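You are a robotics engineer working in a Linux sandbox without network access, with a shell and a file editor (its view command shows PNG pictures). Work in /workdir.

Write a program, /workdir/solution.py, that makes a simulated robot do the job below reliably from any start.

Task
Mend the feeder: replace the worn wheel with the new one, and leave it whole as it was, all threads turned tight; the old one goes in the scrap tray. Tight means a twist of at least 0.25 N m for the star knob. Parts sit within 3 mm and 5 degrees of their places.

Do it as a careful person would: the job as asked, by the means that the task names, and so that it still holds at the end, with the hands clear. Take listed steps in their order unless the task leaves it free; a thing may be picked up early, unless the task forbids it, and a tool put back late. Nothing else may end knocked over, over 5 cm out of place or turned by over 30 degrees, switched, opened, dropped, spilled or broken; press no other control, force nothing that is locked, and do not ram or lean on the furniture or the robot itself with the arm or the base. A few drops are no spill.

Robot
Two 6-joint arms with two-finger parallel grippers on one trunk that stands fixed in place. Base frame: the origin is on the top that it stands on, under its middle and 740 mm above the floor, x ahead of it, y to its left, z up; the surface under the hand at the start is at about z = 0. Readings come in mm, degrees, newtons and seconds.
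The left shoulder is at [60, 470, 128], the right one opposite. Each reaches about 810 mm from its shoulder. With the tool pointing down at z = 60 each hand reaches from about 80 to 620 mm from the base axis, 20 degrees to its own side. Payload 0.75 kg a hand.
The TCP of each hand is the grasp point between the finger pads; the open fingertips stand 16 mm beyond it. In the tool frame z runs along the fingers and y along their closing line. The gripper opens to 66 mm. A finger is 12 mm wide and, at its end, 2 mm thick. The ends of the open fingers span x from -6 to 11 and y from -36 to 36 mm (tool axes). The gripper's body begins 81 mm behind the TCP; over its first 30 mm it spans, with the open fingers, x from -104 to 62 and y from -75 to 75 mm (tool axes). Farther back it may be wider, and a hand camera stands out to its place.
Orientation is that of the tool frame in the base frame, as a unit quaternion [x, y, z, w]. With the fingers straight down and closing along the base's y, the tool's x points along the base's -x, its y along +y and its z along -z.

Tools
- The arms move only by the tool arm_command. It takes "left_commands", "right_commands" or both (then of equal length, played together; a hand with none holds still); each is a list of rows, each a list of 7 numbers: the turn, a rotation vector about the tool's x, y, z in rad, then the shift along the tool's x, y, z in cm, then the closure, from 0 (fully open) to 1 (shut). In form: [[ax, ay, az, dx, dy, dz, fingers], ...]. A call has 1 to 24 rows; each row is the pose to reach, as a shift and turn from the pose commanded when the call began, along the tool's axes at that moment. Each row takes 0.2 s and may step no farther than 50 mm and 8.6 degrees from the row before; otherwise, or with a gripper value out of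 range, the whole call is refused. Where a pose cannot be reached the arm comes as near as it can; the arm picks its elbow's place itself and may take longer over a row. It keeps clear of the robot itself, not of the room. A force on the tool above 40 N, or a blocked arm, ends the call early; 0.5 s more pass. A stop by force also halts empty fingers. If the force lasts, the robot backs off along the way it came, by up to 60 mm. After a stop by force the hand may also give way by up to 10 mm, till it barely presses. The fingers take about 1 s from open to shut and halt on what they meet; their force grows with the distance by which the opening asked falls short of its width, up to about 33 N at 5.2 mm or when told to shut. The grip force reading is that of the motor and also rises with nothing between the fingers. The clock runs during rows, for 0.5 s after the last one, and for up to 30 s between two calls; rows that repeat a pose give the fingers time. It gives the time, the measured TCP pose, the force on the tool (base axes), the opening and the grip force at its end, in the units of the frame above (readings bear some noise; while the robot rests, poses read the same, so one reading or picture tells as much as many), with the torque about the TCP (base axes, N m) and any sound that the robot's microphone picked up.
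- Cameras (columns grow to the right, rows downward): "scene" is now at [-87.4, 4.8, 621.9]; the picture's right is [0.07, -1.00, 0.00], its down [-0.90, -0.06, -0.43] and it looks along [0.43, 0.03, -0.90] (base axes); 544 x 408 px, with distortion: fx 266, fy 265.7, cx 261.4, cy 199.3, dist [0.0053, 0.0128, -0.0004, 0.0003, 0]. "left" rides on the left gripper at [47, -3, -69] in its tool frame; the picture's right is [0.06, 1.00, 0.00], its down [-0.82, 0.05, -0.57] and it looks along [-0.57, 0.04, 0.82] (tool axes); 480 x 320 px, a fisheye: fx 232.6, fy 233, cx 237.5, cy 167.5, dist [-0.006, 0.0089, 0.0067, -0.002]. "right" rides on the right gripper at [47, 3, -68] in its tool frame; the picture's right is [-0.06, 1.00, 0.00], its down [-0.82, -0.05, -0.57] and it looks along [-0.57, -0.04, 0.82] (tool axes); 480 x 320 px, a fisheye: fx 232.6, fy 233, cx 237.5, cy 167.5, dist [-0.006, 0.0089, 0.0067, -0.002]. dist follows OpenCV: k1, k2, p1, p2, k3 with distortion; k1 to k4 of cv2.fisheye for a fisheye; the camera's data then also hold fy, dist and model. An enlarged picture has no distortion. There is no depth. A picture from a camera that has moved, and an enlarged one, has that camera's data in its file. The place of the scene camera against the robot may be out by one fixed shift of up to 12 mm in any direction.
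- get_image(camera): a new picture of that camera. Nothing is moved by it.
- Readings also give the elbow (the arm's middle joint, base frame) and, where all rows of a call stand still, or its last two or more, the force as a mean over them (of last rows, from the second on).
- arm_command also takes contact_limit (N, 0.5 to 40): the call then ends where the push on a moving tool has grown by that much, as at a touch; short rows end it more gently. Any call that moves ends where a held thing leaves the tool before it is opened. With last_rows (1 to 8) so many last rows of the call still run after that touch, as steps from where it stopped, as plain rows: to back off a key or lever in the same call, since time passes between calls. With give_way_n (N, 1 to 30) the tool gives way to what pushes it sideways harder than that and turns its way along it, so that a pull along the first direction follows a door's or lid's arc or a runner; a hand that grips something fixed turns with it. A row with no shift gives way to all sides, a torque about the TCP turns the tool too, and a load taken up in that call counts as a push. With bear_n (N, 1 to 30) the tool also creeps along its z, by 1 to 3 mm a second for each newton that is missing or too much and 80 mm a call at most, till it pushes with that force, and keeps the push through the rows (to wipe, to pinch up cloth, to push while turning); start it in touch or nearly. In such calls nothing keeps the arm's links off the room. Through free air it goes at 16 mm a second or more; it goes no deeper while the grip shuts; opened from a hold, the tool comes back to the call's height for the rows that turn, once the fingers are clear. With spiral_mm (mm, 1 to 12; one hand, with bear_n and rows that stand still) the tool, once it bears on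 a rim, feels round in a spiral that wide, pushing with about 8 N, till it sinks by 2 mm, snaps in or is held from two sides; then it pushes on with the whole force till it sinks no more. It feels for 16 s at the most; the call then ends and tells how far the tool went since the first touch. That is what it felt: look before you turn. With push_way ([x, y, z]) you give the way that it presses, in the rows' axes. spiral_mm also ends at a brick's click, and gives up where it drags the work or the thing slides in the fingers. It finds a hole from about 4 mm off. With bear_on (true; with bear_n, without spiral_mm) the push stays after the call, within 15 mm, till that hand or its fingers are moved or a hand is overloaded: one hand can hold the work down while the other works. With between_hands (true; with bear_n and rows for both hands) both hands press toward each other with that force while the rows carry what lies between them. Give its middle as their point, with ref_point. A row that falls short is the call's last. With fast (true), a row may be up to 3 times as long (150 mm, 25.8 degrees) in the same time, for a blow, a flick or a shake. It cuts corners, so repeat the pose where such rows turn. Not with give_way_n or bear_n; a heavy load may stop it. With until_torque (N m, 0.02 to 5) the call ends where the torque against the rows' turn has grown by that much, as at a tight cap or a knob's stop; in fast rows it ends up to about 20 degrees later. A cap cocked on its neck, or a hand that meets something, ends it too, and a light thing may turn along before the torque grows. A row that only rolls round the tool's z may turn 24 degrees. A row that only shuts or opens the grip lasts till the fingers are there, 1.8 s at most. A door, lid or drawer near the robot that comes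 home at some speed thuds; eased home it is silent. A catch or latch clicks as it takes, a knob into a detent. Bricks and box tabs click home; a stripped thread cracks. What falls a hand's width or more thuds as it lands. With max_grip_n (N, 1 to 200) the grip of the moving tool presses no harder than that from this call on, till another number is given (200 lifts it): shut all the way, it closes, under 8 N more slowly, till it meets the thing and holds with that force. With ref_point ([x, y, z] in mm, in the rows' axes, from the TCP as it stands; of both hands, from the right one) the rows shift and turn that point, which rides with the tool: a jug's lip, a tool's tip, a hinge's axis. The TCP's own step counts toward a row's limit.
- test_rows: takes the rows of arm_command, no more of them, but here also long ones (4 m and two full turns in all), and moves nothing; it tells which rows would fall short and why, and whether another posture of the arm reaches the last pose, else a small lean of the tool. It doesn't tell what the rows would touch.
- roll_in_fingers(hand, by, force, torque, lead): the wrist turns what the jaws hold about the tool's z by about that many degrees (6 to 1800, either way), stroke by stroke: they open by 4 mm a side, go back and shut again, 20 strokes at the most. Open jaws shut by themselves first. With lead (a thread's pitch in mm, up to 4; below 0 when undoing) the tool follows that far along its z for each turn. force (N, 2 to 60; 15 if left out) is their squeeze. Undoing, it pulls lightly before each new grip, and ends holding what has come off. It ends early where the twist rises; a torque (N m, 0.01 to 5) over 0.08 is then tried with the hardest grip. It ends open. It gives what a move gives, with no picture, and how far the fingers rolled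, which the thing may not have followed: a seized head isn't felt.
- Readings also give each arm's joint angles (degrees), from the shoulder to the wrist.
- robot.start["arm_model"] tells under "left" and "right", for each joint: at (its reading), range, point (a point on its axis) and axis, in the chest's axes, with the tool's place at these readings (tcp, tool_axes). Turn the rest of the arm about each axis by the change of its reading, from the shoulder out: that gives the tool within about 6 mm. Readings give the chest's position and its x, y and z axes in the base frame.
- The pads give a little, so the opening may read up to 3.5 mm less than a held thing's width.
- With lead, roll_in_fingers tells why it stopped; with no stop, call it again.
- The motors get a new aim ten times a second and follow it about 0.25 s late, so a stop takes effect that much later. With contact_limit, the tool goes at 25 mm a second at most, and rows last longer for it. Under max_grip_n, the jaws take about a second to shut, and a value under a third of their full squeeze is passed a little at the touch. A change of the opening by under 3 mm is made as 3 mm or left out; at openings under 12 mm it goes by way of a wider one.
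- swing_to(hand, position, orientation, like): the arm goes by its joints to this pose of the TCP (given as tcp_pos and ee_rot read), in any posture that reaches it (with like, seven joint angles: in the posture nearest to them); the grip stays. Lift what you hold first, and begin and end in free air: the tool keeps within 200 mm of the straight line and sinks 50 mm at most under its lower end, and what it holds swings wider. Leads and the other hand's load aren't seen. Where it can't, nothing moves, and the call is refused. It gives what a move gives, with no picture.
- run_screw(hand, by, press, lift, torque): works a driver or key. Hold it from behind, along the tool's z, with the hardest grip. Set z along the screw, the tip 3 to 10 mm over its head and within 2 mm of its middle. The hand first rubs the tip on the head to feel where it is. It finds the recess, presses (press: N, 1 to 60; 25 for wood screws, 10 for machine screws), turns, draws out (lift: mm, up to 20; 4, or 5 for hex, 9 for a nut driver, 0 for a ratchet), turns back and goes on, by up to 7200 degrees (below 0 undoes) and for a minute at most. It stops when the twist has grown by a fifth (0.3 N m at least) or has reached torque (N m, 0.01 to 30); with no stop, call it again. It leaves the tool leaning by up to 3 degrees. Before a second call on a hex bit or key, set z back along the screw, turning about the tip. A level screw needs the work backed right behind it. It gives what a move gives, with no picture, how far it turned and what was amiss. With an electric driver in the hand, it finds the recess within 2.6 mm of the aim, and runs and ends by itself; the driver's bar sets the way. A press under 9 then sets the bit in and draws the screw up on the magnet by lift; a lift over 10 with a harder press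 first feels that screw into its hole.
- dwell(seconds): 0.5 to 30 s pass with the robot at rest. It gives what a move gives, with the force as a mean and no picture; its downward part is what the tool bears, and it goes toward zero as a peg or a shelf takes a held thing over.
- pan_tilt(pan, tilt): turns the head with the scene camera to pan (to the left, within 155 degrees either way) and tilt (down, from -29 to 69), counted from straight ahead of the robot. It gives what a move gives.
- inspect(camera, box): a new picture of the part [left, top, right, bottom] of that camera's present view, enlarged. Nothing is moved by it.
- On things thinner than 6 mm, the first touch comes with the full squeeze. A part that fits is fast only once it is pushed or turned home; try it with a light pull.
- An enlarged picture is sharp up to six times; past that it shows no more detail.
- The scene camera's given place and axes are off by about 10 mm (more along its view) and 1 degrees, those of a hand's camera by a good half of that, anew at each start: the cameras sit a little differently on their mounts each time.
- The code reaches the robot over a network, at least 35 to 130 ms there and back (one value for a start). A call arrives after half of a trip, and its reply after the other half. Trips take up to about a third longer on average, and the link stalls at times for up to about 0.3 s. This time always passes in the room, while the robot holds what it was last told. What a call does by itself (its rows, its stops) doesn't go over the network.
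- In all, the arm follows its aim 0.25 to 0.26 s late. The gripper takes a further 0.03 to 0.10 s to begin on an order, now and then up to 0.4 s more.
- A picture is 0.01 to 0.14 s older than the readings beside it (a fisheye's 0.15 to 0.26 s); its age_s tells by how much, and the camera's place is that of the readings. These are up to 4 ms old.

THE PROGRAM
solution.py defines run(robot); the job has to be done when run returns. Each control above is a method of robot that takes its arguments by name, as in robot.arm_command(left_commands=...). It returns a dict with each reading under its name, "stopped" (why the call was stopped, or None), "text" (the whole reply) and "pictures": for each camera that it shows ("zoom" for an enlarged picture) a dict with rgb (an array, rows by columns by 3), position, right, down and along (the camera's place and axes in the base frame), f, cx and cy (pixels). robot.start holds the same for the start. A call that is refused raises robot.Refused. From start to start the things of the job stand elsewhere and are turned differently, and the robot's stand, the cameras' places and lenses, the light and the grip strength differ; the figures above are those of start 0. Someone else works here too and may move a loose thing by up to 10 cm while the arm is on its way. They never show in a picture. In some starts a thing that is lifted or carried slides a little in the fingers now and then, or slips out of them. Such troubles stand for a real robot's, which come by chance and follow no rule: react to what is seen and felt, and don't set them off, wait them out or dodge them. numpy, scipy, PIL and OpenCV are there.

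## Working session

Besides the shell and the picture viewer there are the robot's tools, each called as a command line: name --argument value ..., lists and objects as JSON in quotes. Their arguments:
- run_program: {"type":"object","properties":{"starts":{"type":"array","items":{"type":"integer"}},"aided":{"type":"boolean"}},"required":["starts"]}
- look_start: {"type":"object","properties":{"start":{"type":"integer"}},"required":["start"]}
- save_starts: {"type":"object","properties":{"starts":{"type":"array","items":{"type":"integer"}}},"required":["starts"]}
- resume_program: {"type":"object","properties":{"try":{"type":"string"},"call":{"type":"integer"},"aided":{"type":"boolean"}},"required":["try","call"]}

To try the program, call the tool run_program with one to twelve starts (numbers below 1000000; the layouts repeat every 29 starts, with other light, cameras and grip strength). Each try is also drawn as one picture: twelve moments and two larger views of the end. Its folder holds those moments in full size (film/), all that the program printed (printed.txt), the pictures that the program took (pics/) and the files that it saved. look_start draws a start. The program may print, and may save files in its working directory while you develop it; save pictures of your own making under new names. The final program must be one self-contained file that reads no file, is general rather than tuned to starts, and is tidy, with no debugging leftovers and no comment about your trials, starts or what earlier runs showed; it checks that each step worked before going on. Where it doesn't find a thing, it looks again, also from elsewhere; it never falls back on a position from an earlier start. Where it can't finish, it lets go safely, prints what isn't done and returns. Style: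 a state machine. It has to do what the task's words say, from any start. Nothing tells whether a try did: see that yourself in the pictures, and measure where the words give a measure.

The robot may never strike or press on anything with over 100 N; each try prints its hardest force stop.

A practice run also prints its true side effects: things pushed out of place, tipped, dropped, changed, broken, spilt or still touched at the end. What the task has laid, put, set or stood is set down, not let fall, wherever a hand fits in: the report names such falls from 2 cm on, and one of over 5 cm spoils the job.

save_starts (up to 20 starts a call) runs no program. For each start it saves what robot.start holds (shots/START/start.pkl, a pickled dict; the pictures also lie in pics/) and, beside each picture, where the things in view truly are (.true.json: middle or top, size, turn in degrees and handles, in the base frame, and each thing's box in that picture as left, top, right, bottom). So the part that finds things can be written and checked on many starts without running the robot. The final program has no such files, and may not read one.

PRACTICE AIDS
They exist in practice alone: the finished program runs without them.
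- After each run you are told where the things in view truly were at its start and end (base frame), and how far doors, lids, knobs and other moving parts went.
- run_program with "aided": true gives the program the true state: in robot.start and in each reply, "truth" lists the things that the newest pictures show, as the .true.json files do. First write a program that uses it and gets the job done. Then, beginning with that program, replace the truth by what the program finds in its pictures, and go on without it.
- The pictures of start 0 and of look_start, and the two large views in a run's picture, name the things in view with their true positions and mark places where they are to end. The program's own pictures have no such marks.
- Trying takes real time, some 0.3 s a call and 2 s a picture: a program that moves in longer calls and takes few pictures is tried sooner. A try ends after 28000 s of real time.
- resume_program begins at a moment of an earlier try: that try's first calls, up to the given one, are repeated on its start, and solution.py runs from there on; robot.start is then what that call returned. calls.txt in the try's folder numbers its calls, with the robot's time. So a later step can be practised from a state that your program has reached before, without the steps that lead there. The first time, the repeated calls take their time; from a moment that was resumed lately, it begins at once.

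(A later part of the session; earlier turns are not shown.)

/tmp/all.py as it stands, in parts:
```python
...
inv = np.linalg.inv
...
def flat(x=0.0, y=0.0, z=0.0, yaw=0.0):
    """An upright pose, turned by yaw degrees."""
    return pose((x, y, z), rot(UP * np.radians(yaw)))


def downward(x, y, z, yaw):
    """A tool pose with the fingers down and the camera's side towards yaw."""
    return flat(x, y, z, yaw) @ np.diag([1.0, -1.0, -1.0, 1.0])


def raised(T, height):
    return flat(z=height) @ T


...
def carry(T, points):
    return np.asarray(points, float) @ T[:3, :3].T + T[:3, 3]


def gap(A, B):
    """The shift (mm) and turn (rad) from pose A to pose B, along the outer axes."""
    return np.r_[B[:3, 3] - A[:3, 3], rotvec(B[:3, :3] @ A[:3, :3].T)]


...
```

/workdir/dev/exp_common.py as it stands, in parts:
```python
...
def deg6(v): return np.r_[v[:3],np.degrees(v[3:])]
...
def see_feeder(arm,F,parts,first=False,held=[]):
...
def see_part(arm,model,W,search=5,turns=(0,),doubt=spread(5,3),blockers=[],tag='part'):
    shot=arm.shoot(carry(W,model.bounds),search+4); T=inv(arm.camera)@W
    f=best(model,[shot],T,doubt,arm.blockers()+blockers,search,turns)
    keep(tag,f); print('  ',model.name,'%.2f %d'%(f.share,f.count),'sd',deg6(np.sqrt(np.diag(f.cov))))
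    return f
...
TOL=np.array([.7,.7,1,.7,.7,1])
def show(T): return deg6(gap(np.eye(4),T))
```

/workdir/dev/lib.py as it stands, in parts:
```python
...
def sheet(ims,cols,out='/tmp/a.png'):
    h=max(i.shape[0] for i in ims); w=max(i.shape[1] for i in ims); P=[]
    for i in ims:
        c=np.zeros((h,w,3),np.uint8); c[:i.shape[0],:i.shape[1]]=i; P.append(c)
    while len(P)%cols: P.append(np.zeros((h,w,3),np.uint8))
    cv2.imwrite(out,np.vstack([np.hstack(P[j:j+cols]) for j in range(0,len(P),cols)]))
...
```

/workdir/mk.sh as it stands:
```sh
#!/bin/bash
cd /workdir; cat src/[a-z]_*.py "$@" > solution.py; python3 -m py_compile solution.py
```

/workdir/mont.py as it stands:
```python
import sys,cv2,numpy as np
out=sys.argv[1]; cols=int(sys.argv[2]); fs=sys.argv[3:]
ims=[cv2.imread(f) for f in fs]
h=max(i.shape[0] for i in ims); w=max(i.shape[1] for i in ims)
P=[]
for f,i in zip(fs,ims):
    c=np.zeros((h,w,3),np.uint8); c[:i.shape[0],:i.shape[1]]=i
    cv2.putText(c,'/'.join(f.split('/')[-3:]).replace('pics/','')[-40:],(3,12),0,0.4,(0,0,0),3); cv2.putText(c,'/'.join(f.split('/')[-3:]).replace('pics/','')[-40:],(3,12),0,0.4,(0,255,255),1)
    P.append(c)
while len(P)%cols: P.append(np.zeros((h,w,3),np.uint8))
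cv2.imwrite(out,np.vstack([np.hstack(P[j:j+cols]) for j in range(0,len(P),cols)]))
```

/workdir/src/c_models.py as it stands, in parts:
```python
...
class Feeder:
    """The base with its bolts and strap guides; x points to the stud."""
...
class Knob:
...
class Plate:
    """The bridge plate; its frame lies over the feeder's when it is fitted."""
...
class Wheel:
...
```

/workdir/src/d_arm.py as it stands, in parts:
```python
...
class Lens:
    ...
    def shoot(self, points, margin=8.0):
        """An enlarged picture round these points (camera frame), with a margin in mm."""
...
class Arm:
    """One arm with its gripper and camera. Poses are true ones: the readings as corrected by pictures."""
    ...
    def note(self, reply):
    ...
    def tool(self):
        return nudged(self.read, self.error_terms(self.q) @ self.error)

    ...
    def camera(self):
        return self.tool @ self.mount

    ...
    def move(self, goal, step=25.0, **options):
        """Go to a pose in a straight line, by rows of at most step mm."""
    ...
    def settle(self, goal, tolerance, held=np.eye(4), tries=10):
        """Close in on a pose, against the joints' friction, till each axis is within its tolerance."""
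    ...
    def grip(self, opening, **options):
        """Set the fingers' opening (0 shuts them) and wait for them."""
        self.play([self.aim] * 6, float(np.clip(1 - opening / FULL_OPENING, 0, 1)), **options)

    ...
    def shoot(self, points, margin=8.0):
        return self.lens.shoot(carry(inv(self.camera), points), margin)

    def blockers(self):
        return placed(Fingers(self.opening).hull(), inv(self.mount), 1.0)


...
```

run_program --starts '[0]' --aided true

```text
start 0: the program ran to its end; ended at 144 s after 120 calls; force stops 0; side effects: fu knob is still touched; picture: runs/010_start0/film.png
truly, at the start (base frame, mm): strap feeder middle [180.0, -6.0, 42.0], turned -97.0 degrees; new wheel middle [267.0, -178.0, 12.0], turned -40.0 degrees; bridge plate middle [181.0, -4.0, 73.0], turned -97.0 degrees; star knob middle [172.0, -74.0, 77.0], turned -97.0 degrees; worn wheel middle [184.0, 22.0, 46.0], turned -97.0 degrees; scrap tray top [174.0, 264.0, 4.0], turned -91.0 degrees; leaflet middle [478.0, 13.0, 133.0], turned -100.0 degrees; scrap tray middle [174.0, 264.0, 20.0], turned -91.0 degrees
truly, at the end (base frame, mm): strap feeder middle [180.0, -6.0, 42.0], turned -97.0 degrees; new wheel middle [267.0, -178.0, 12.0], turned -40.0 degrees; bridge plate middle [180.0, -4.0, 73.0], turned -97.0 degrees; star knob middle [173.0, -73.0, 117.0], turned -160.0 degrees; worn wheel middle [184.0, 21.0, 46.0], turned -97.0 degrees; scrap tray top [174.0, 264.0, 4.0], turned -91.0 degrees; scrap tray middle [174.0, 264.0, 20.0], turned -91.0 degrees; leaflet middle [478.0, 13.0, 133.0], turned -100.0 degrees; tape roll middle [550.0, 555.0, 24.0], turned 0.0 degrees
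] gap 48.4 F [ 0.   0.  -1.5] T [0.07, 0.01, 0.1] None None
   star knob 0.77 106 sd [0.19 0.12 0.36 0.6  0.77 0.47]
10 free [ 68.31   0.23  71.7   -0.45  -0.61 -93.67] [([172.0, -74.0, 83.0], -44.0)]
shut [ 68.44   0.6   97.44   0.26   0.01 -72.14] gap 36.3 F [0.7 0.1 3. ] T [-0.18, -0.07, 0.02] None None
r144 [68.9   1.74 99.54 -0.03 -0.44 71.48] gap 34.3 F [ -1.3  -3.3 -15.5] T [0.1, -0.13, -0.1] None None
back [ 65.52  -0.08  99.33  -0.16   1.02 -71.8 ] gap 48.4 F [1.9 2.4 0.2] T [-0.06, 0.06, 0.09] None None
   star knob 0.72 103 sd [0.17 0.14 0.36 0.66 0.64 0.45]
11 free [  68.24    0.02   72.44   -0.37   -1.36 -102.66] [([172.0, -74.0, 83.0], 90.0)]
shut [ 68.77   0.24  92.68  -0.35  -0.11 -71.7 ] gap 35.9 F [-2.6 -4.6 -0.3] T [0.16, -0.17, -0.13] None None
r144 [68.93  2.14 93.78 -0.32  0.15 71.12] gap 34.3 F [  0.9   0.6 -14.7] T [-0.16, -0.02, -0.13] None None
back [ 71.07   2.19  90.11   0.11  -0.51 -71.59] gap 48.4 F [-0.5 -4.6 -0.3] T [0.1, 0.04, 0.08] None None
   star knob 0.69 99 sd [0.15 0.14 0.38 0.69 0.55 0.47]
12 free [  68.61   -0.14   73.44   -0.61   -2.23 -111.22] [([172.0, -74.0, 84.0], -134.0)]
shut [ 68.4    0.91  90.08  -0.35  -0.11 -71.94] gap 36.3 F [0.2 2.6 1.3] T [0.04, 0.1, 0.0] None None
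r144 [68.98  1.86 91.29 -0.4   0.05 71.11] gap 34.3 F [  0.6   4.1 -13.7] T [-0.05, -0.07, -0.16] None None
back [ 69.21   1.67  90.81  -0.17  -0.44 -71.36] gap 48.4 F [0.7 1.7 1.5] T [-0.01, 0.04, 0.11] None None
   star knob 0.68 96 sd [0.16 0.14 0.37 0.68 0.57 0.46]
13 free [  68.43    0.13   73.76   -0.59   -1.96 -120.67] [([172.0, -74.0, 84.0], 1.0)]
shut [ 68.08   1.17  90.57  -0.17  -0.1  -71.82] gap 36.3 F [ 0.  -1.9 -0.2] T [0.24, -0.14, -0.07] None None
r144 [68.36  1.18 92.   -0.48 -0.04 71.23] gap 34.3 F [ 0.2  2.9 -9.4] T [0.01, -0.08, -0.12] None None
back [ 69.55   0.62  90.32  -0.07  -0.52 -71.01] gap 48.4 F [-0.5  1.5  0.4] T [-0.13, -0.05, 0.11] None None
   star knob 0.73 102 sd [0.19 0.12 0.34 0.58 0.78 0.47]
14 free [  67.98   -0.1    73.43   -0.25   -1.18 -130.24] [([172.0, -74.0, 85.0], 135.0)]
shut [ 68.48   0.31  94.96   0.01  -0.09 -72.39] gap 35.9 F [ 0.3  0.4 -0.2] T [0.13, -0.07, 0.13] None None
r144 [68.91  1.43 99.46 -0.23 -0.11 71.03] gap 34.3 F [ 1.1  0.4 -4.2] T [0.08, -0.08, -0.08] None None
OFF? 15
up [ 69.24   1.19 114.17  -0.42  -0.1   71.2 ] gap 34.3 F [ 0.4  0.7 -4.3] T [0.12, -0.03, 0.11] None None
   star knob 0.91 103 sd [0.2  0.13 0.36 0.64 0.84 0.5 ]
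in hand [-2.93 -0.14 -1.49  0.55  0.78  8.54]
```

```bash
cd /workdir && cat runs/010_start0/printed.txt | cut -c1-160 | grep -v "star knob 0" ; tail -12 runs/010_start0/calls.txt; ls runs/010_start0/pics | tail -8
```

```text
mount [ 47.83   4.06 -78.12] 0.9923664122137404
  feeder 1.00 224 surprise [  1.05 -10.91  -2.83  -1.22   1.68  -3.45] sd [0.1  0.1  0.18 0.14 0.21 0.13]
  feeder 0.94 206 surprise [ 0.35 -0.29  0.   -0.08  0.04 -0.22] sd [0.07 0.08 0.15 0.09 0.14 0.09]
[67.57  0.06 66.41  0.16  0.54  0.04]
shut [ 68.64   0.26  86.49   0.3   -0.32 -71.95] gap 34.7 F [ 1.9 10.1  0.6] T [-0.36, -0.08, 0.06] None None
r144 [68.48  0.63 88.   -0.44 -0.57 71.44] gap 34.3 F [ -0.1   1.4 -15.2] T [0.38, -0.19, -0.17] None None
back [ 69.     0.72  87.25   0.26   0.02 -71.38] gap 48.4 F [ 1.9  7.3 -0.9] T [-0.1, 0.01, 0.09] None None
0 free [67.48  1.06 66.56 -0.39  0.03 -5.9 ] [([172.0, -74.0, 78.0], 44.0)]
shut [ 68.49   0.65  87.35   0.1    0.01 -71.95] gap 35.9 F [ 1.6  5.3 -0.4] T [-0.18, 0.0, 0.09] None None
r144 [68.69  0.56 89.56 -0.12 -0.21 71.1 ] gap 34.3 F [  1.    1.  -17.4] T [0.11, -0.05, -0.18] None None
back [ 69.14   1.02  88.16   0.18  -0.07 -71.38] gap 48.4 F [ 0.   2.2 -1.7] T [0.1, -0.05, 0.12] None None
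1 free [ 68.56   0.74  67.4   -0.61  -0.37 -13.56] [([172.0, -74.0, 78.0], 179.0)]
shut [ 68.33   1.03  88.15   0.     0.09 -72.06] gap 35.9 F [0.6 6.2 0.2] T [-0.21, -0.04, 0.1] None None
r144 [68.47  0.63 90.46 -0.12 -0.21 70.97] gap 34.3 F [ -2.   -3.9 -18.4] T [0.19, -0.12, -0.18] None None
back [ 68.62   1.28  89.02   0.15   0.28 -71.38] gap 48.4 F [ 2.3  8.5 -0.7] T [-0.08, 0.04, 0.12] None None
2 free [ 68.35   0.15  68.2   -0.86  -0.87 -23.28] [([172.0, -74.0, 79.0], -45.0)]
shut [ 68.34   0.12  90.86   0.2   -0.08 -72.52] gap 35.9 F [-0.7 -5.  -0.1] T [0.4, -0.03, 0.11] None None
r144 [68.88  1.48 92.85 -0.   -0.64 70.75] gap 34.3 F [  1.    0.3 -15.7] T [0.19, -0.27, -0.14] None None
back [ 66.41  -0.01  91.96  -0.25  -0.02 -72.28] gap 48.4 F [-1.7 -5.8  0. ] T [0.14, 0.02, 0.1] None None
3 free [ 68.78   0.09  68.1   -0.99  -0.89 -32.49] [([172.0, -74.0, 79.0], 90.0)]
shut [ 68.27   0.59  91.58   0.4   -0.41 -72.73] gap 35.9 F [ 0.2 -4.9  2.7] T [0.22, 0.07, 0.07] None None
r144 [68.31  1.08 94.19 -0.42 -0.92 70.77] gap 34.3 F [  0.7   2.9 -13.5] T [0.14, -0.31, -0.11] None None
back [ 64.61  -0.1   93.01  -0.28   0.32 -71.93] gap 48.4 F [-0.3 -0.7  0.8] T [0.06, -0.01, 0.09] None None
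4 free [ 68.38  -0.53  69.65  -1.69  -1.17 -42.79] [([172.0, -74.0, 80.0], -137.0)]
shut [ 68.07   1.36  92.08   0.3   -0.33 -72.73] gap 35.9 F [-1.3 -5.2  2.6] T [0.01, -0.23, -0.06] None None
r144 [68.3   0.07 94.21 -0.54 -0.5  70.65] gap 34.3 F [ -3.3  -4.9 -17.5] T [0.48, -0.26, -0.17] None None
back [ 65.64  -0.3   93.04  -0.18   0.07 -71.92] gap 48.4 F [-0.2 -0.3 -0.2] T [0.15, 0.03, 0.06] None None
5 free [ 69.03  -0.22  69.74  -1.01  -0.89 -52.1 ] [([172.0, -74.0, 80.0], -2.0)]
shut [ 68.66  -0.27  91.59   0.11  -0.34 -71.93] gap 35.5 F [2.7 8.6 0.2] T [-0.02, 0.0, -0.17] None None
r144 [68.63  1.73 93.27 -0.19 -0.46 71.23] gap 34.3 F [ -1.8  -5.  -19.1] T [0.22, -0.2, -0.12] None None
back [ 71.35  -0.07  93.38   0.18  -0.24 -71.23] gap 48.4 F [ 0.3 -3.3 -1.8] T [0.11, 0.02, 0.07] None None
6 free [ 68.3    0.57  69.94  -0.11  -0.88 -57.67] [([172.0, -74.0, 81.0], 136.0)]
shut [ 69.45  -1.76  93.84  -0.1    0.17 -71.23] gap 35.5 F [0.9 1.9 1. ] T [-0.02, 0.06, 0.08] None None
r144 [69.4   3.53 95.6   0.38  0.03 71.68] gap 34.3 F [  1.4  -0.8 -17.6] T [-0.06, 0.11, -0.2] None None
back [ 69.53  -0.97  95.46  -0.11  -0.01 -70.88] gap 48.4 F [0.2 4.4 0.8] T [-0.12, -0.03, 0.12] None None
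7 free [ 68.15   0.18  70.06  -0.1   -0.85 -64.64] [([172.0, -74.0, 81.0], -88.0)]
shut [ 69.07  -1.21  95.54  -0.1    0.16 -71.69] gap 35.9 F [ 0.9  1.6 -0.1] T [-0.01, 0.12, 0.05] None None
r144 [69.12  3.18 97.33  0.13 -0.08 70.99] gap 34.3 F [  2.1   4.3 -17.9] T [-0.12, 0.06, -0.18] None None
back [ 71.76   0.57  95.27   0.08  -0.16 -71.  ] gap 48.4 F [-0.7 -6.6 -1. ] T [0.07, -0.13, 0.13] None None
8 free [ 68.82   0.77  70.56  -0.14  -0.69 -73.46] [([172.0, -74.0, 82.0], 47.0)]
shut [ 68.74   0.04  93.37   0.47  -0.32 -72.28] gap 36.3 F [ 2.4  2.4 -0.2] T [0.07, 0.15, 0.02] None None
r144 [69.06  3.07 94.67 -0.18 -0.62 71.35] gap 34.3 F [  0.9   0.3 -15. ] T [0.14, -0.3, -0.12] None None
back [ 65.81  -0.76  96.78   0.05   0.52 -71.69] gap 48.4 F [ 1.4  0.7 -1.1] T [-0.08, 0.07, 0.07] None None
9 free [ 68.17   0.68  71.08  -0.57  -0.31 -84.1 ] [([172.0, -74.0, 82.0], -179.0)]
shut [ 68.51   0.22  96.63   0.35   0.11 -72.03] gap 36.3 F [ 0.3 -2.4  0.9] T [0.07, -0.04, 0.07] None None
r144 [69.05  2.38 97.43  0.16 -0.61 71.24] gap 34.3 F [  0.8   0.5 -16.4] T [0.11, -0.1, -0.17] None None
back [ 65.61   0.02  97.68  -0.05   0.6  -71.33] gap 48.4 F [ 0.   0.  -1.5] T [0.07, 0.01, 0.1] None None
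10 free [ 68.31   0.23  71.7   -0.45  -0.61 -93.67] [([172.0, -74.0, 83.0], -44.0)]
shut [ 68.44   0.6   97.44   0.26   0.01 -72.14] gap 36.3 F [0.7 0.1 3. ] T [-0.18, -0.07, 0.02] None None
r144 [68.9   1.74 99.54 -0.03 -0.44 71.48] gap 34.3 F [ -1.3  -3.3 -15.5] T [0.1, -0.13, -0.1] None None
back [ 65.52  -0.08  99.33  -0.16   1.02 -71.8 ] gap 48.4 F [1.9 2.4 0.2] T [-0.06, 0.06, 0.09] None None
11 free [  68.24    0.02   72.44   -0.37   -1.36 -102.66] [([172.0, -74.0, 83.0], 90.0)]
shut [ 68.77   0.24  92.68  -0.35  -0.11 -71.7 ] gap 35.9 F [-2.6 -4.6 -0.3] T [0.16, -0.17, -0.13] None None
r144 [68.93  2.14 93.78 -0.32  0.15 71.12] gap 34.3 F [  0.9   0.6 -14.7] T [-0.16, -0.02, -0.13] None None
back [ 71.07   2.19  90.11   0.11  -0.51 -71.59] gap 48.4 F [-0.5 -4.6 -0.3] T [0.1, 0.04, 0.08] None None
12 free [  68.61   -0.14   73.44   -0.61   -2.23 -111.22] [([172.0, -74.0, 84.0], -134.0)]
shut [ 68.4    0.91  90.08  -0.35  -0.11 -71.94] gap 36.3 F [0.2 2.6 1.3] T [0.04, 0.1, 0.0] None None
r144 [68.98  1.86 91.29 -0.4   0.05 71.11] gap 34.3 F [  0.6   4.1 -13.7] T [-0.05, -0.07, -0.16] None None
back [ 69.21   1.67  90.81  -0.17  -0.44 -71.36] gap 48.4 F [0.7 1.7 1.5] T [-0.01, 0.04, 0.11] None None
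13 free [  68.43    0.13   73.76   -0.59   -1.96 -120.67] [([172.0, -74.0, 84.0], 1.0)]
shut [ 68.08   1.17  90.57  -0.17  -0.1  -71.82] gap 36.3 F [ 0.  -1.9 -0.2] T [0.24, -0.14, -0.07] None None
r144 [68.36  1.18 92.   -0.48 -0.04 71.23] gap 34.3 F [ 0.2  2.9 -9.4] T [0.01, -0.08, -0.12] None None
back [ 69.55   0.62  90.32  -0.07  -0.52 -71.01] gap 48.4 F [-0.5  1.5  0.4] T [-0.13, -0.05, 0.11] None None
14 free [  67.98   -0.1    73.43   -0.25   -1.18 -130.24] [([172.0, -74.0, 85.0], 135.0)]
shut [ 68.48   0.31  94.96   0.01  -0.09 -72.39] gap 35.9 F [ 0.3  0.4 -0.2] T [0.13, -0.07, 0.13] None None
r144 [68.91  1.43 99.46 -0.23 -0.11 71.03] gap 34.3 F [ 1.1  0.4 -4.2] T [0.08, -0.08, -0.08] None None
OFF? 15
up [ 69.24   1.19 114.17  -0.42  -0.1   71.2 ] gap 34.3 F [ 0.4  0.7 -4.3] T [0.12, -0.03, 0.11] None None
in hand [-2.93 -0.14 -1.49  0.55  0.78  8.54]
109 133.3 s arm_command
110 133.4 s inspect
111 134.5 s arm_command
112 135.4 s arm_command
113 136.4 s arm_command
114 137.6 s arm_command
115 139.7 s arm_command
116 141.3 s arm_command
117 141.4 s get_image
118 144.3 s arm_command
119 144.4 s get_image
120 144.5 s inspect
132_zoom.json
132_zoom.png
140_right.json
140_right.png
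143_right.json
143_right.png
144_zoom.json
144_zoom.png
```

```bash
cd /workdir && python3 mont.py /tmp/a.png 2 runs/010_start0/pics/{140_right,143_right,132_zoom,144_zoom}.png && python3 -c "
import cv2; i=cv2.imread('/tmp/a.png'); cv2.imwrite('/tmp/a.png',cv2.resize(i,None,fx=1.3,fy=1.3,interpolation=cv2.INTER_CUBIC))"
```

```text
(no output)
```

View /tmp/a.png

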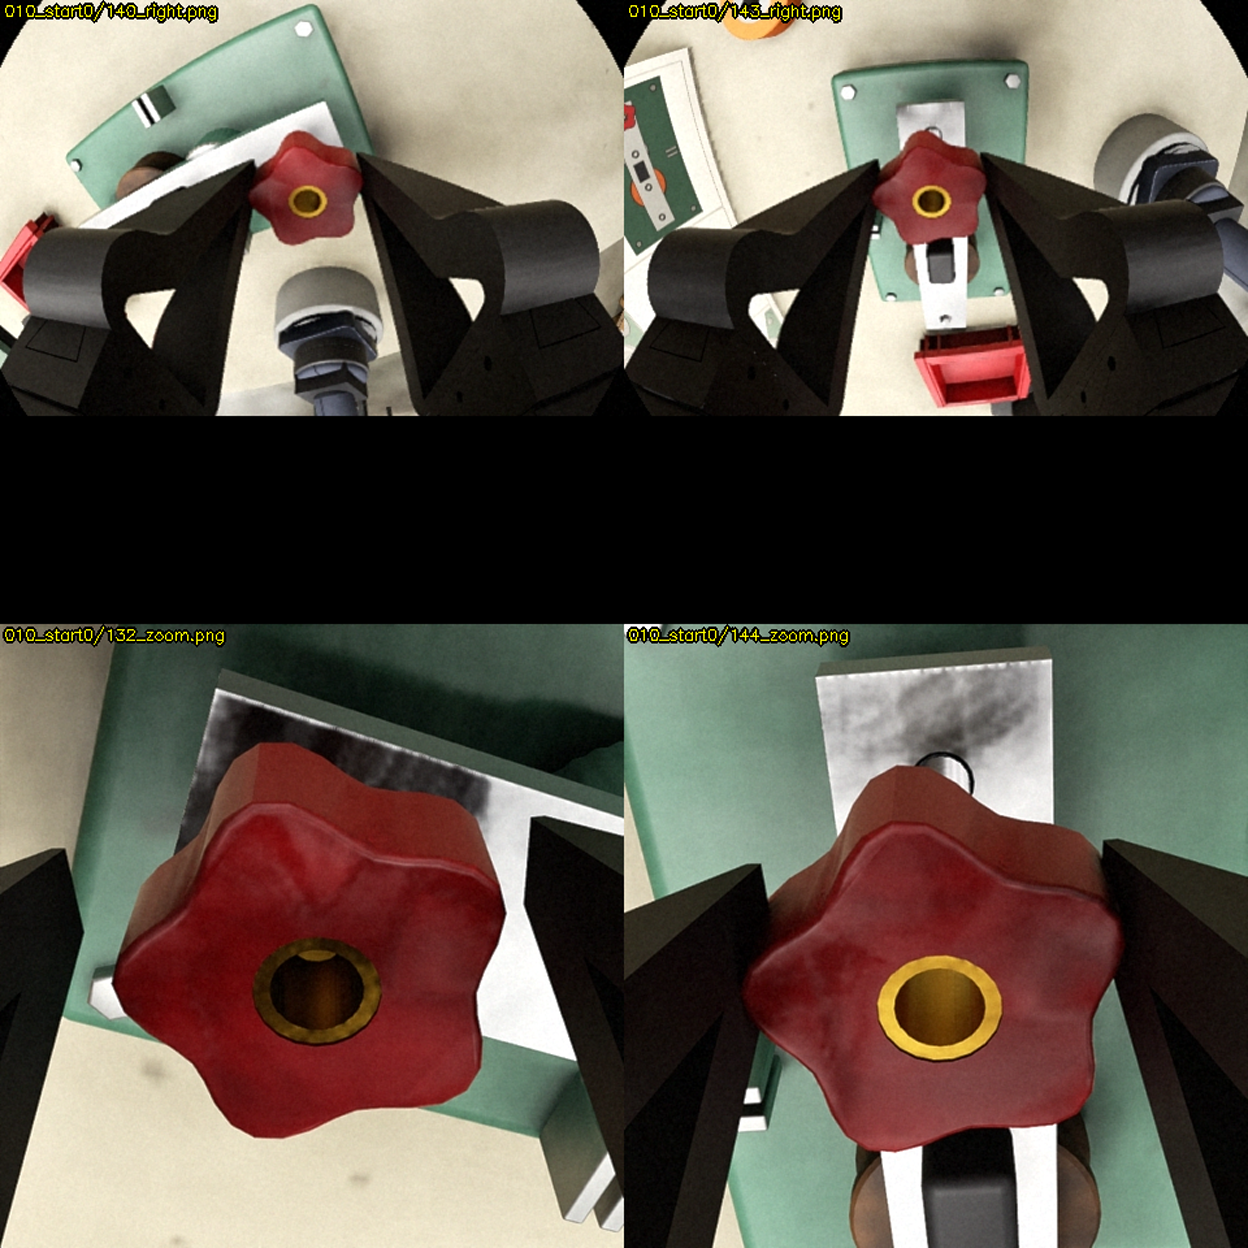

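```bash
cd /workdir && cat >> dev/exp_common.py <<'E'
class Fake:
    def __init__(s,robot,n):
        s._r=robot; s.start=pickle.load(open(f'/workdir/shots/{n}/start.pkl','rb'))
    def __getattr__(s,k): return getattr(s._r,k)
def restore(robot,n,path,side='right'):
    R=Arm(Fake(robot,n),side); R.read=None; R.note(robot.start if side+'_tcp_pos' in robot.start else robot.dwell(seconds=0.5))
    R.error,R.doubt,R.mount,R.aim,R.sag,F=pickle.load(open(path,'rb'))[:6]; return R,F
def save(R,F,*more): pickle.dump((R.error,R.doubt,R.mount,R.aim,R.sag,F,*more),open('state.pkl','wb'))
def status(R,F,tag): print(tag,deg6(gap(downward(0,0,0,0),inv(F)@R.tool)),'gap',R.opening,'F',R.force,'T',R.reply[R.side+'_torque'],R.reply['stopped'],R.reply.get('sound'))
def truth(R,name): return [(t.get('centre'),t.get('yaw')) for t in R.reply.get('truth',[]) if name in t['name']]
SN=[]
def snap(R,W,bounds,tag,margin=8):
    shot=R.shoot(carry(W,bounds),margin); SN.append(dict(tag=tag,T=inv(R.camera)@W,blockers=R.blockers(),pic=dict(rgb=shot.raw,f=shot.f,cx=shot.centre[0],cy=shot.centre[1]))); pickle.dump(SN,open('snaps.pkl','wb'))
E
cat > dev/e4.py <<'E'
def run(robot):
    R,F=restore(robot,0,'/workdir/runs/010_start0/state.pkl'); R.closure=1.0
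    st=lambda t: status(R,F,t)
    R.move(downward(150,-210,130,-97)); R.move(downward(150,-210,40,-97)); print(R.tool[:3,3])
    for z in (26,22,18,14):
        R.move(downward(150,-210,z,-97),step=3); print(z,R.tool[:3,3],R.force)
    R.grip(52); print(R.tool[:3,3]); R.move(downward(150,-210,80,-97))
    f=see_part(R,Knob(),flat(150,-210,0),8,turns=range(-36,36,9)); print(show(R.camera@f.T),truth(R,'knob'))
    R.move(downward(150,-210,130,-97))
    parts=[(Plate,flat(z=60)),(Wheel,flat(-28,0,34))]
    R.move(F@downward(-4.5,0,130,90)); see_feeder(R,F,parts,True)
    f=see_part(R,Plate(),F@flat(z=60),3); P=inv(F)@R.camera@f.T; print('plate',show(P))
    snap(R,F@flat(68,0,60),Knob.bounds,'stud')
    R.grip(38)
    g=F@downward(-4.5,-2.5,87,90); R.move(g,step=8); R.settle(g,TOL); st('at handle'); see_feeder(R,F,parts)
    R.grip(0); st('gripped')
    for h in (5,10,15,25,45):
        R.move(raised(g,h),step=4); st('lift%d'%h)
    f=see_part(R,Plate(),F@flat(z=105),5); print('plate',show(inv(F)@R.camera@f.T)); held=R.mount@f.T
    robot.get_image(camera='right')
    g=flat(250,-290,0,-180)@inv(held)
    R.move(raised(g,110)); R.move(raised(g,15))
    for z in (4,0,-4,-8):
        R.move(raised(g,z),step=3); print(z,(R.tool@held)[:3,3],R.force)
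    R.grip(40); R.move(raised(g,60))
    f=see_part(R,Plate(),flat(250,-290,0,-180),8); print(show(R.camera@f.T),truth(R,'plate'))
    R.move(raised(g,110)); R.grip(66)
    parts=[(Wheel,flat(-28,0,34))]
    for p in ((-28,0,130,90),(-28,0,110,45),(-28,0,100,0)):
        R.move(F@downward(*p)); see_feeder(R,F,parts); snap(R,F@flat(-28,0,34),Wheel.bounds,'worn'); snap(R,F,Feeder.bounds,'feeder')
    g=F@downward(-28.1-2.5,0,55,0); R.move(g,step=8); R.settle(g,TOL); st('at wheel')
    R.grip(0); st('gripped')
    for h in (5,10,15,25,45,70):
        R.move(raised(g,h),step=4); st('lift%d'%h)
    snap(R,R.tool@inv(downward(-2.5,0,21,0)),Wheel.bounds,'wornheld'); robot.get_image(camera='right')
    R.move(downward(330,-60,125,-97)); R.move(downward(330,-60,35,-97)); R.move(downward(330,-60,16,-97),step=3); R.grip(66); R.move(downward(330,-60,70,-97))
    snap(R,flat(330,-62,0),Wheel.bounds,'worntable',14); R.move(downward(330,-60,125,-97))
    for p in ((-28,0,130,90),(-28,-20,100,60),(-28,0,100,0),(-10,0,95,-45)):
        R.move(F@downward(*p)); see_feeder(R,F,[]); snap(R,F@flat(-28,0,34),Wheel.bounds,'shaft'); snap(R,F@flat(68,0,60),Knob.bounds,'stud'); snap(R,F,Feeder.bounds,'feeder')
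    for p in ((267,-178,130,-97),(267,-178,70,-40),(267,-178,45,-130)):
        R.move(downward(*p)); snap(R,flat(267,-178,0,-40),Wheel.bounds,'new',14)
    save(R,F)
E
./mk.sh dev/exp_common.py dev/e4.py
```

```text
(no output)
```

resume_program --try "010_start0" --call 120 --aided true

```text
start 0: the program ran to its end; ended at 259 s after 105 calls; force stops 0; side effects: none; picture: runs/011_start0/film.png
truly, at the start (base frame, mm): strap feeder middle [180.0, -6.0, 42.0], turned -97.0 degrees; new wheel middle [267.0, -178.0, 12.0], turned -40.0 degrees; bridge plate middle [181.0, -4.0, 73.0], turned -97.0 degrees; star knob middle [172.0, -74.0, 77.0], turned -97.0 degrees; worn wheel middle [184.0, 22.0, 46.0], turned -97.0 degrees; scrap tray top [174.0, 264.0, 4.0], turned -91.0 degrees; leaflet middle [478.0, 13.0, 133.0], turned -100.0 degrees; scrap tray middle [174.0, 264.0, 20.0], turned -91.0 degrees
truly, at the end (base frame, mm): strap feeder middle [180.0, -6.0, 42.0], turned -97.0 degrees; new wheel middle [267.0, -178.0, 12.0], turned -40.0 degrees; bridge plate middle [259.0, -288.0, 13.0], turned -180.0 degrees; star knob middle [151.0, -207.0, 10.0], turned -160.0 degrees; worn wheel middle [329.0, -62.0, 12.0], turned -97.0 degrees; scrap tray top [174.0, 264.0, 4.0], turned -91.0 degrees; leaflet middle [478.0, 13.0, 133.0], turned -100.0 degrees; scrap tray middle [174.0, 264.0, 20.0], turned -91.0 degrees; supplies carton middle [540.0, -475.0, 65.0], turned -86.0 degrees; tape roll middle [550.0, 555.0, 24.0], turned 0.0 degrees
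 4.3 -4.2] T [0.21, 0.02, 0.08] None None
lift10 [-4.18 -2.65 92.66 -0.5  -0.31 89.81] gap 24.2 F [ 1.9  4.9 -7.3] T [0.17, -0.12, 0.03] None None
lift15 [-4.1  -2.66 97.78 -0.67 -0.5  89.83] gap 24.2 F [-0.4  1.9 -6.3] T [0.19, -0.08, 0.02] None None
lift25 [ -4.06  -2.48 106.17  -0.59  -0.39  89.86] gap 24.2 F [ 0.9  1.9 -6.2] T [0.12, 0.04, 0.01] None None
lift45 [ -3.65  -2.48 129.94  -0.43  -0.36  89.95] gap 24.2 F [ 0.1  0.9 -5. ] T [0.16, 0.03, 0.05] None None
   bridge plate 1.00 85 sd [0.37 0.51 0.38 2.06 0.43 0.16]
plate [  1.03   0.15 103.42   0.37  -0.16  -0.01]
4 [ 249.8  -291.52    4.04] [ 1.  -0.7  2.8]
0 [ 250.08 -290.09    0.81] [ 3.5  1.5 11. ]
-4 [ 250.14 -290.15    0.72] [-6.6 -5.4 19.3]
-8 [ 250.5  -289.44   -0.01] [-8.6 -8.2 30.3]
   bridge plate 1.00 238 sd [0.08 0.1  0.22 0.52 0.18 0.09]
[ 256.02 -288.98    0.97   -0.18    0.96  179.66] [([259.0, -288.0, 13.0], -180.0)]
  feeder 0.98 191 surprise [ 0.13 -0.77 -0.28 -0.14 -0.19 -0.15] sd [0.09 0.13 0.13 0.22 0.11 0.09]
  feeder 0.99 186 surprise [-0.1   0.92  0.42  0.18  0.16  0.23] sd [0.09 0.12 0.13 0.16 0.15 0.12]
  feeder 0.99 168 surprise [-0.09  0.15 -0.09  0.27  0.06  0.19] sd [0.09 0.11 0.15 0.12 0.24 0.16]
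at wheel [-31.58  -0.18  53.52   0.06   0.21  -0.09] gap 65.9 F [ 3.1 12.2 -0.9] T [-0.15, -0.03, -0.04] None None
gripped [-31.49  -0.18  53.62  -0.11   0.36  -0.26] gap 51.1 F [ 1.5  7.3 -0.4] T [-0.04, -0.04, -0.06] None None
lift5 [-31.64   0.18  59.65  -0.01  -0.04  -0.07] gap 51.1 F [ 1.4  7.9 -4.4] T [0.0, 0.12, -0.09] None None
lift10 [-31.12   0.03  60.16  -0.08  -0.13  -0.07] gap 51.1 F [ 3.1 10.6 -7.4] T [0.26, -0.13, -0.01] None None
lift15 [-31.28  -0.41  64.47  -0.25  -0.14  -0.05] gap 51.1 F [ 0.4  5.4 -9.8] T [0.34, -0.12, -0.04] None None
lift25 [-29.26  -0.62  78.29  -0.23  -0.46  -0.01] gap 51.1 F [ 1.1  2.  -7.4] T [0.21, 0.03, 0.02] None None
lift45 [-30.5   -0.61  98.7   -0.32  -0.55  -0.11] gap 51.1 F [-0.5  0.6 -5.5] T [0.16, 0.02, -0.01] None None
lift70 [-30.74  -0.47 123.55  -0.21  -0.05  -0.04] gap 51.1 F [ 2.2  6.  -4. ] T [-0.01, 0.0, 0.03] None None
  feeder 0.99 203 surprise [ 0.15 -0.43 -0.23 -0.2   0.03 -0.19] sd [0.09 0.13 0.14 0.22 0.11 0.09]
  feeder 0.99 200 surprise [ 0.33  1.02  1.57  0.43 -0.07 -0.  ] sd [0.08 0.11 0.1  0.18 0.11 0.1 ]
  feeder 0.99 172 surprise [-0.33 -0.47 -1.4  -0.09  0.04  0.02] sd [0.09 0.11 0.15 0.12 0.24 0.15]
  feeder 0.98 198 surprise [ 0.27  0.35 -0.09  0.09 -0.11 -0.  ] sd [0.1  0.13 0.14 0.14 0.14 0.12]
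```

```bash
cd /workdir && head -22 runs/011_start0/printed.txt | cut -c1-200; cat > /tmp/v.py <<'E'
exec(open('/workdir/dev/lib.py').read())
S=pickle.load(open('/workdir/runs/011_start0/snaps.pkl','rb'))
print([s['tag'] for s in S])
ims=[s['pic']['rgb'][...,::-1] for s in S if s['tag'] in('worn','wornheld','worntable','shaft')]
sheet(ims,3)
ims=[s['pic']['rgb'][...,::-1] for s in S if s['tag'] in('stud','new','feeder')]
sheet([ims[i] for i in (0,4,6,5,7,11,12,13,14)],3,'/tmp/b.png')
E
python3 /tmp/v.py
```

```text
[ 150.3  -209.73   38.3 ]
26 [ 150.1  -208.98   26.78] [0.4 0.2 4.1]
22 [ 149.46 -210.     21.98] [-0.4  0.8  5.4]
18 [ 149.48 -209.82   21.77] [-1.2 -2.  18.6]
14 [ 149.91 -208.72   21.53] [-1.5 -5.5 28.5]
[ 151.93 -210.07   15.47]
   star knob 0.95 128 sd [0.2  0.19 0.43 0.64 0.72 0.45]
[ 149.97 -206.35   -0.54    0.18   -0.22  -16.89] [([151.0, -207.0, 10.0], -160.0)]
  feeder 0.98 167 surprise [ 0.6  -0.43  0.22 -0.28 -0.25 -0.07] sd [0.12 0.19 0.17 0.28 0.15 0.12]
   bridge plate 0.93 197 sd [0.08 0.12 0.25 0.58 0.19 0.09]
plate [ 0.24  0.09 59.75 -0.3   0.07 -0.06]
at handle [-4.47 -2.53 86.35 -0.1  -0.14 89.78] gap 38.2 F [ 1.1  7.8 -1. ] T [-0.07, -0.04, 0.01] None None
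  feeder 0.93 147 surprise [-0.11  0.41  0.13 -0.01  0.27  0.12] sd [0.12 0.19 0.14 0.26 0.11 0.1 ]
gripped [-4.71 -2.18 86.74 -0.25 -0.02 89.9 ] gap 24.2 F [-0.2  1.6  0.4] T [0.15, -0.08, 0.06] None None
lift5 [-4.03 -2.01 88.25 -0.4  -0.39 89.9 ] gap 24.2 F [ 1.2  4.3 -4.2] T [0.21, 0.02, 0.08] None None
lift10 [-4.18 -2.65 92.66 -0.5  -0.31 89.81] gap 24.2 F [ 1.9  4.9 -7.3] T [0.17, -0.12, 0.03] None None
lift15 [-4.1  -2.66 97.78 -0.67 -0.5  89.83] gap 24.2 F [-0.4  1.9 -6.3] T [0.19, -0.08, 0.02] None None
lift25 [ -4.06  -2.48 106.17  -0.59  -0.39  89.86] gap 24.2 F [ 0.9  1.9 -6.2] T [0.12, 0.04, 0.01] None None
lift45 [ -3.65  -2.48 129.94  -0.43  -0.36  89.95] gap 24.2 F [ 0.1  0.9 -5. ] T [0.16, 0.03, 0.05] None None
   bridge plate 1.00 85 sd [0.37 0.51 0.38 2.06 0.43 0.16]
plate [  1.03   0.15 103.42   0.37  -0.16  -0.01]
4 [ 249.8  -291.52    4.04] [ 1.  -0.7  2.8]
['stud', 'worn', 'feeder', 'worn', 'feeder', 'worn', 'feeder', 'wornheld', 'worntable', 'shaft', 'stud', 'feeder', 'shaft', 'stud', 'feeder', 'shaft', 'stud', 'feeder', 'shaft', 'stud', 'feeder', 'new', 'new', 'new']
```

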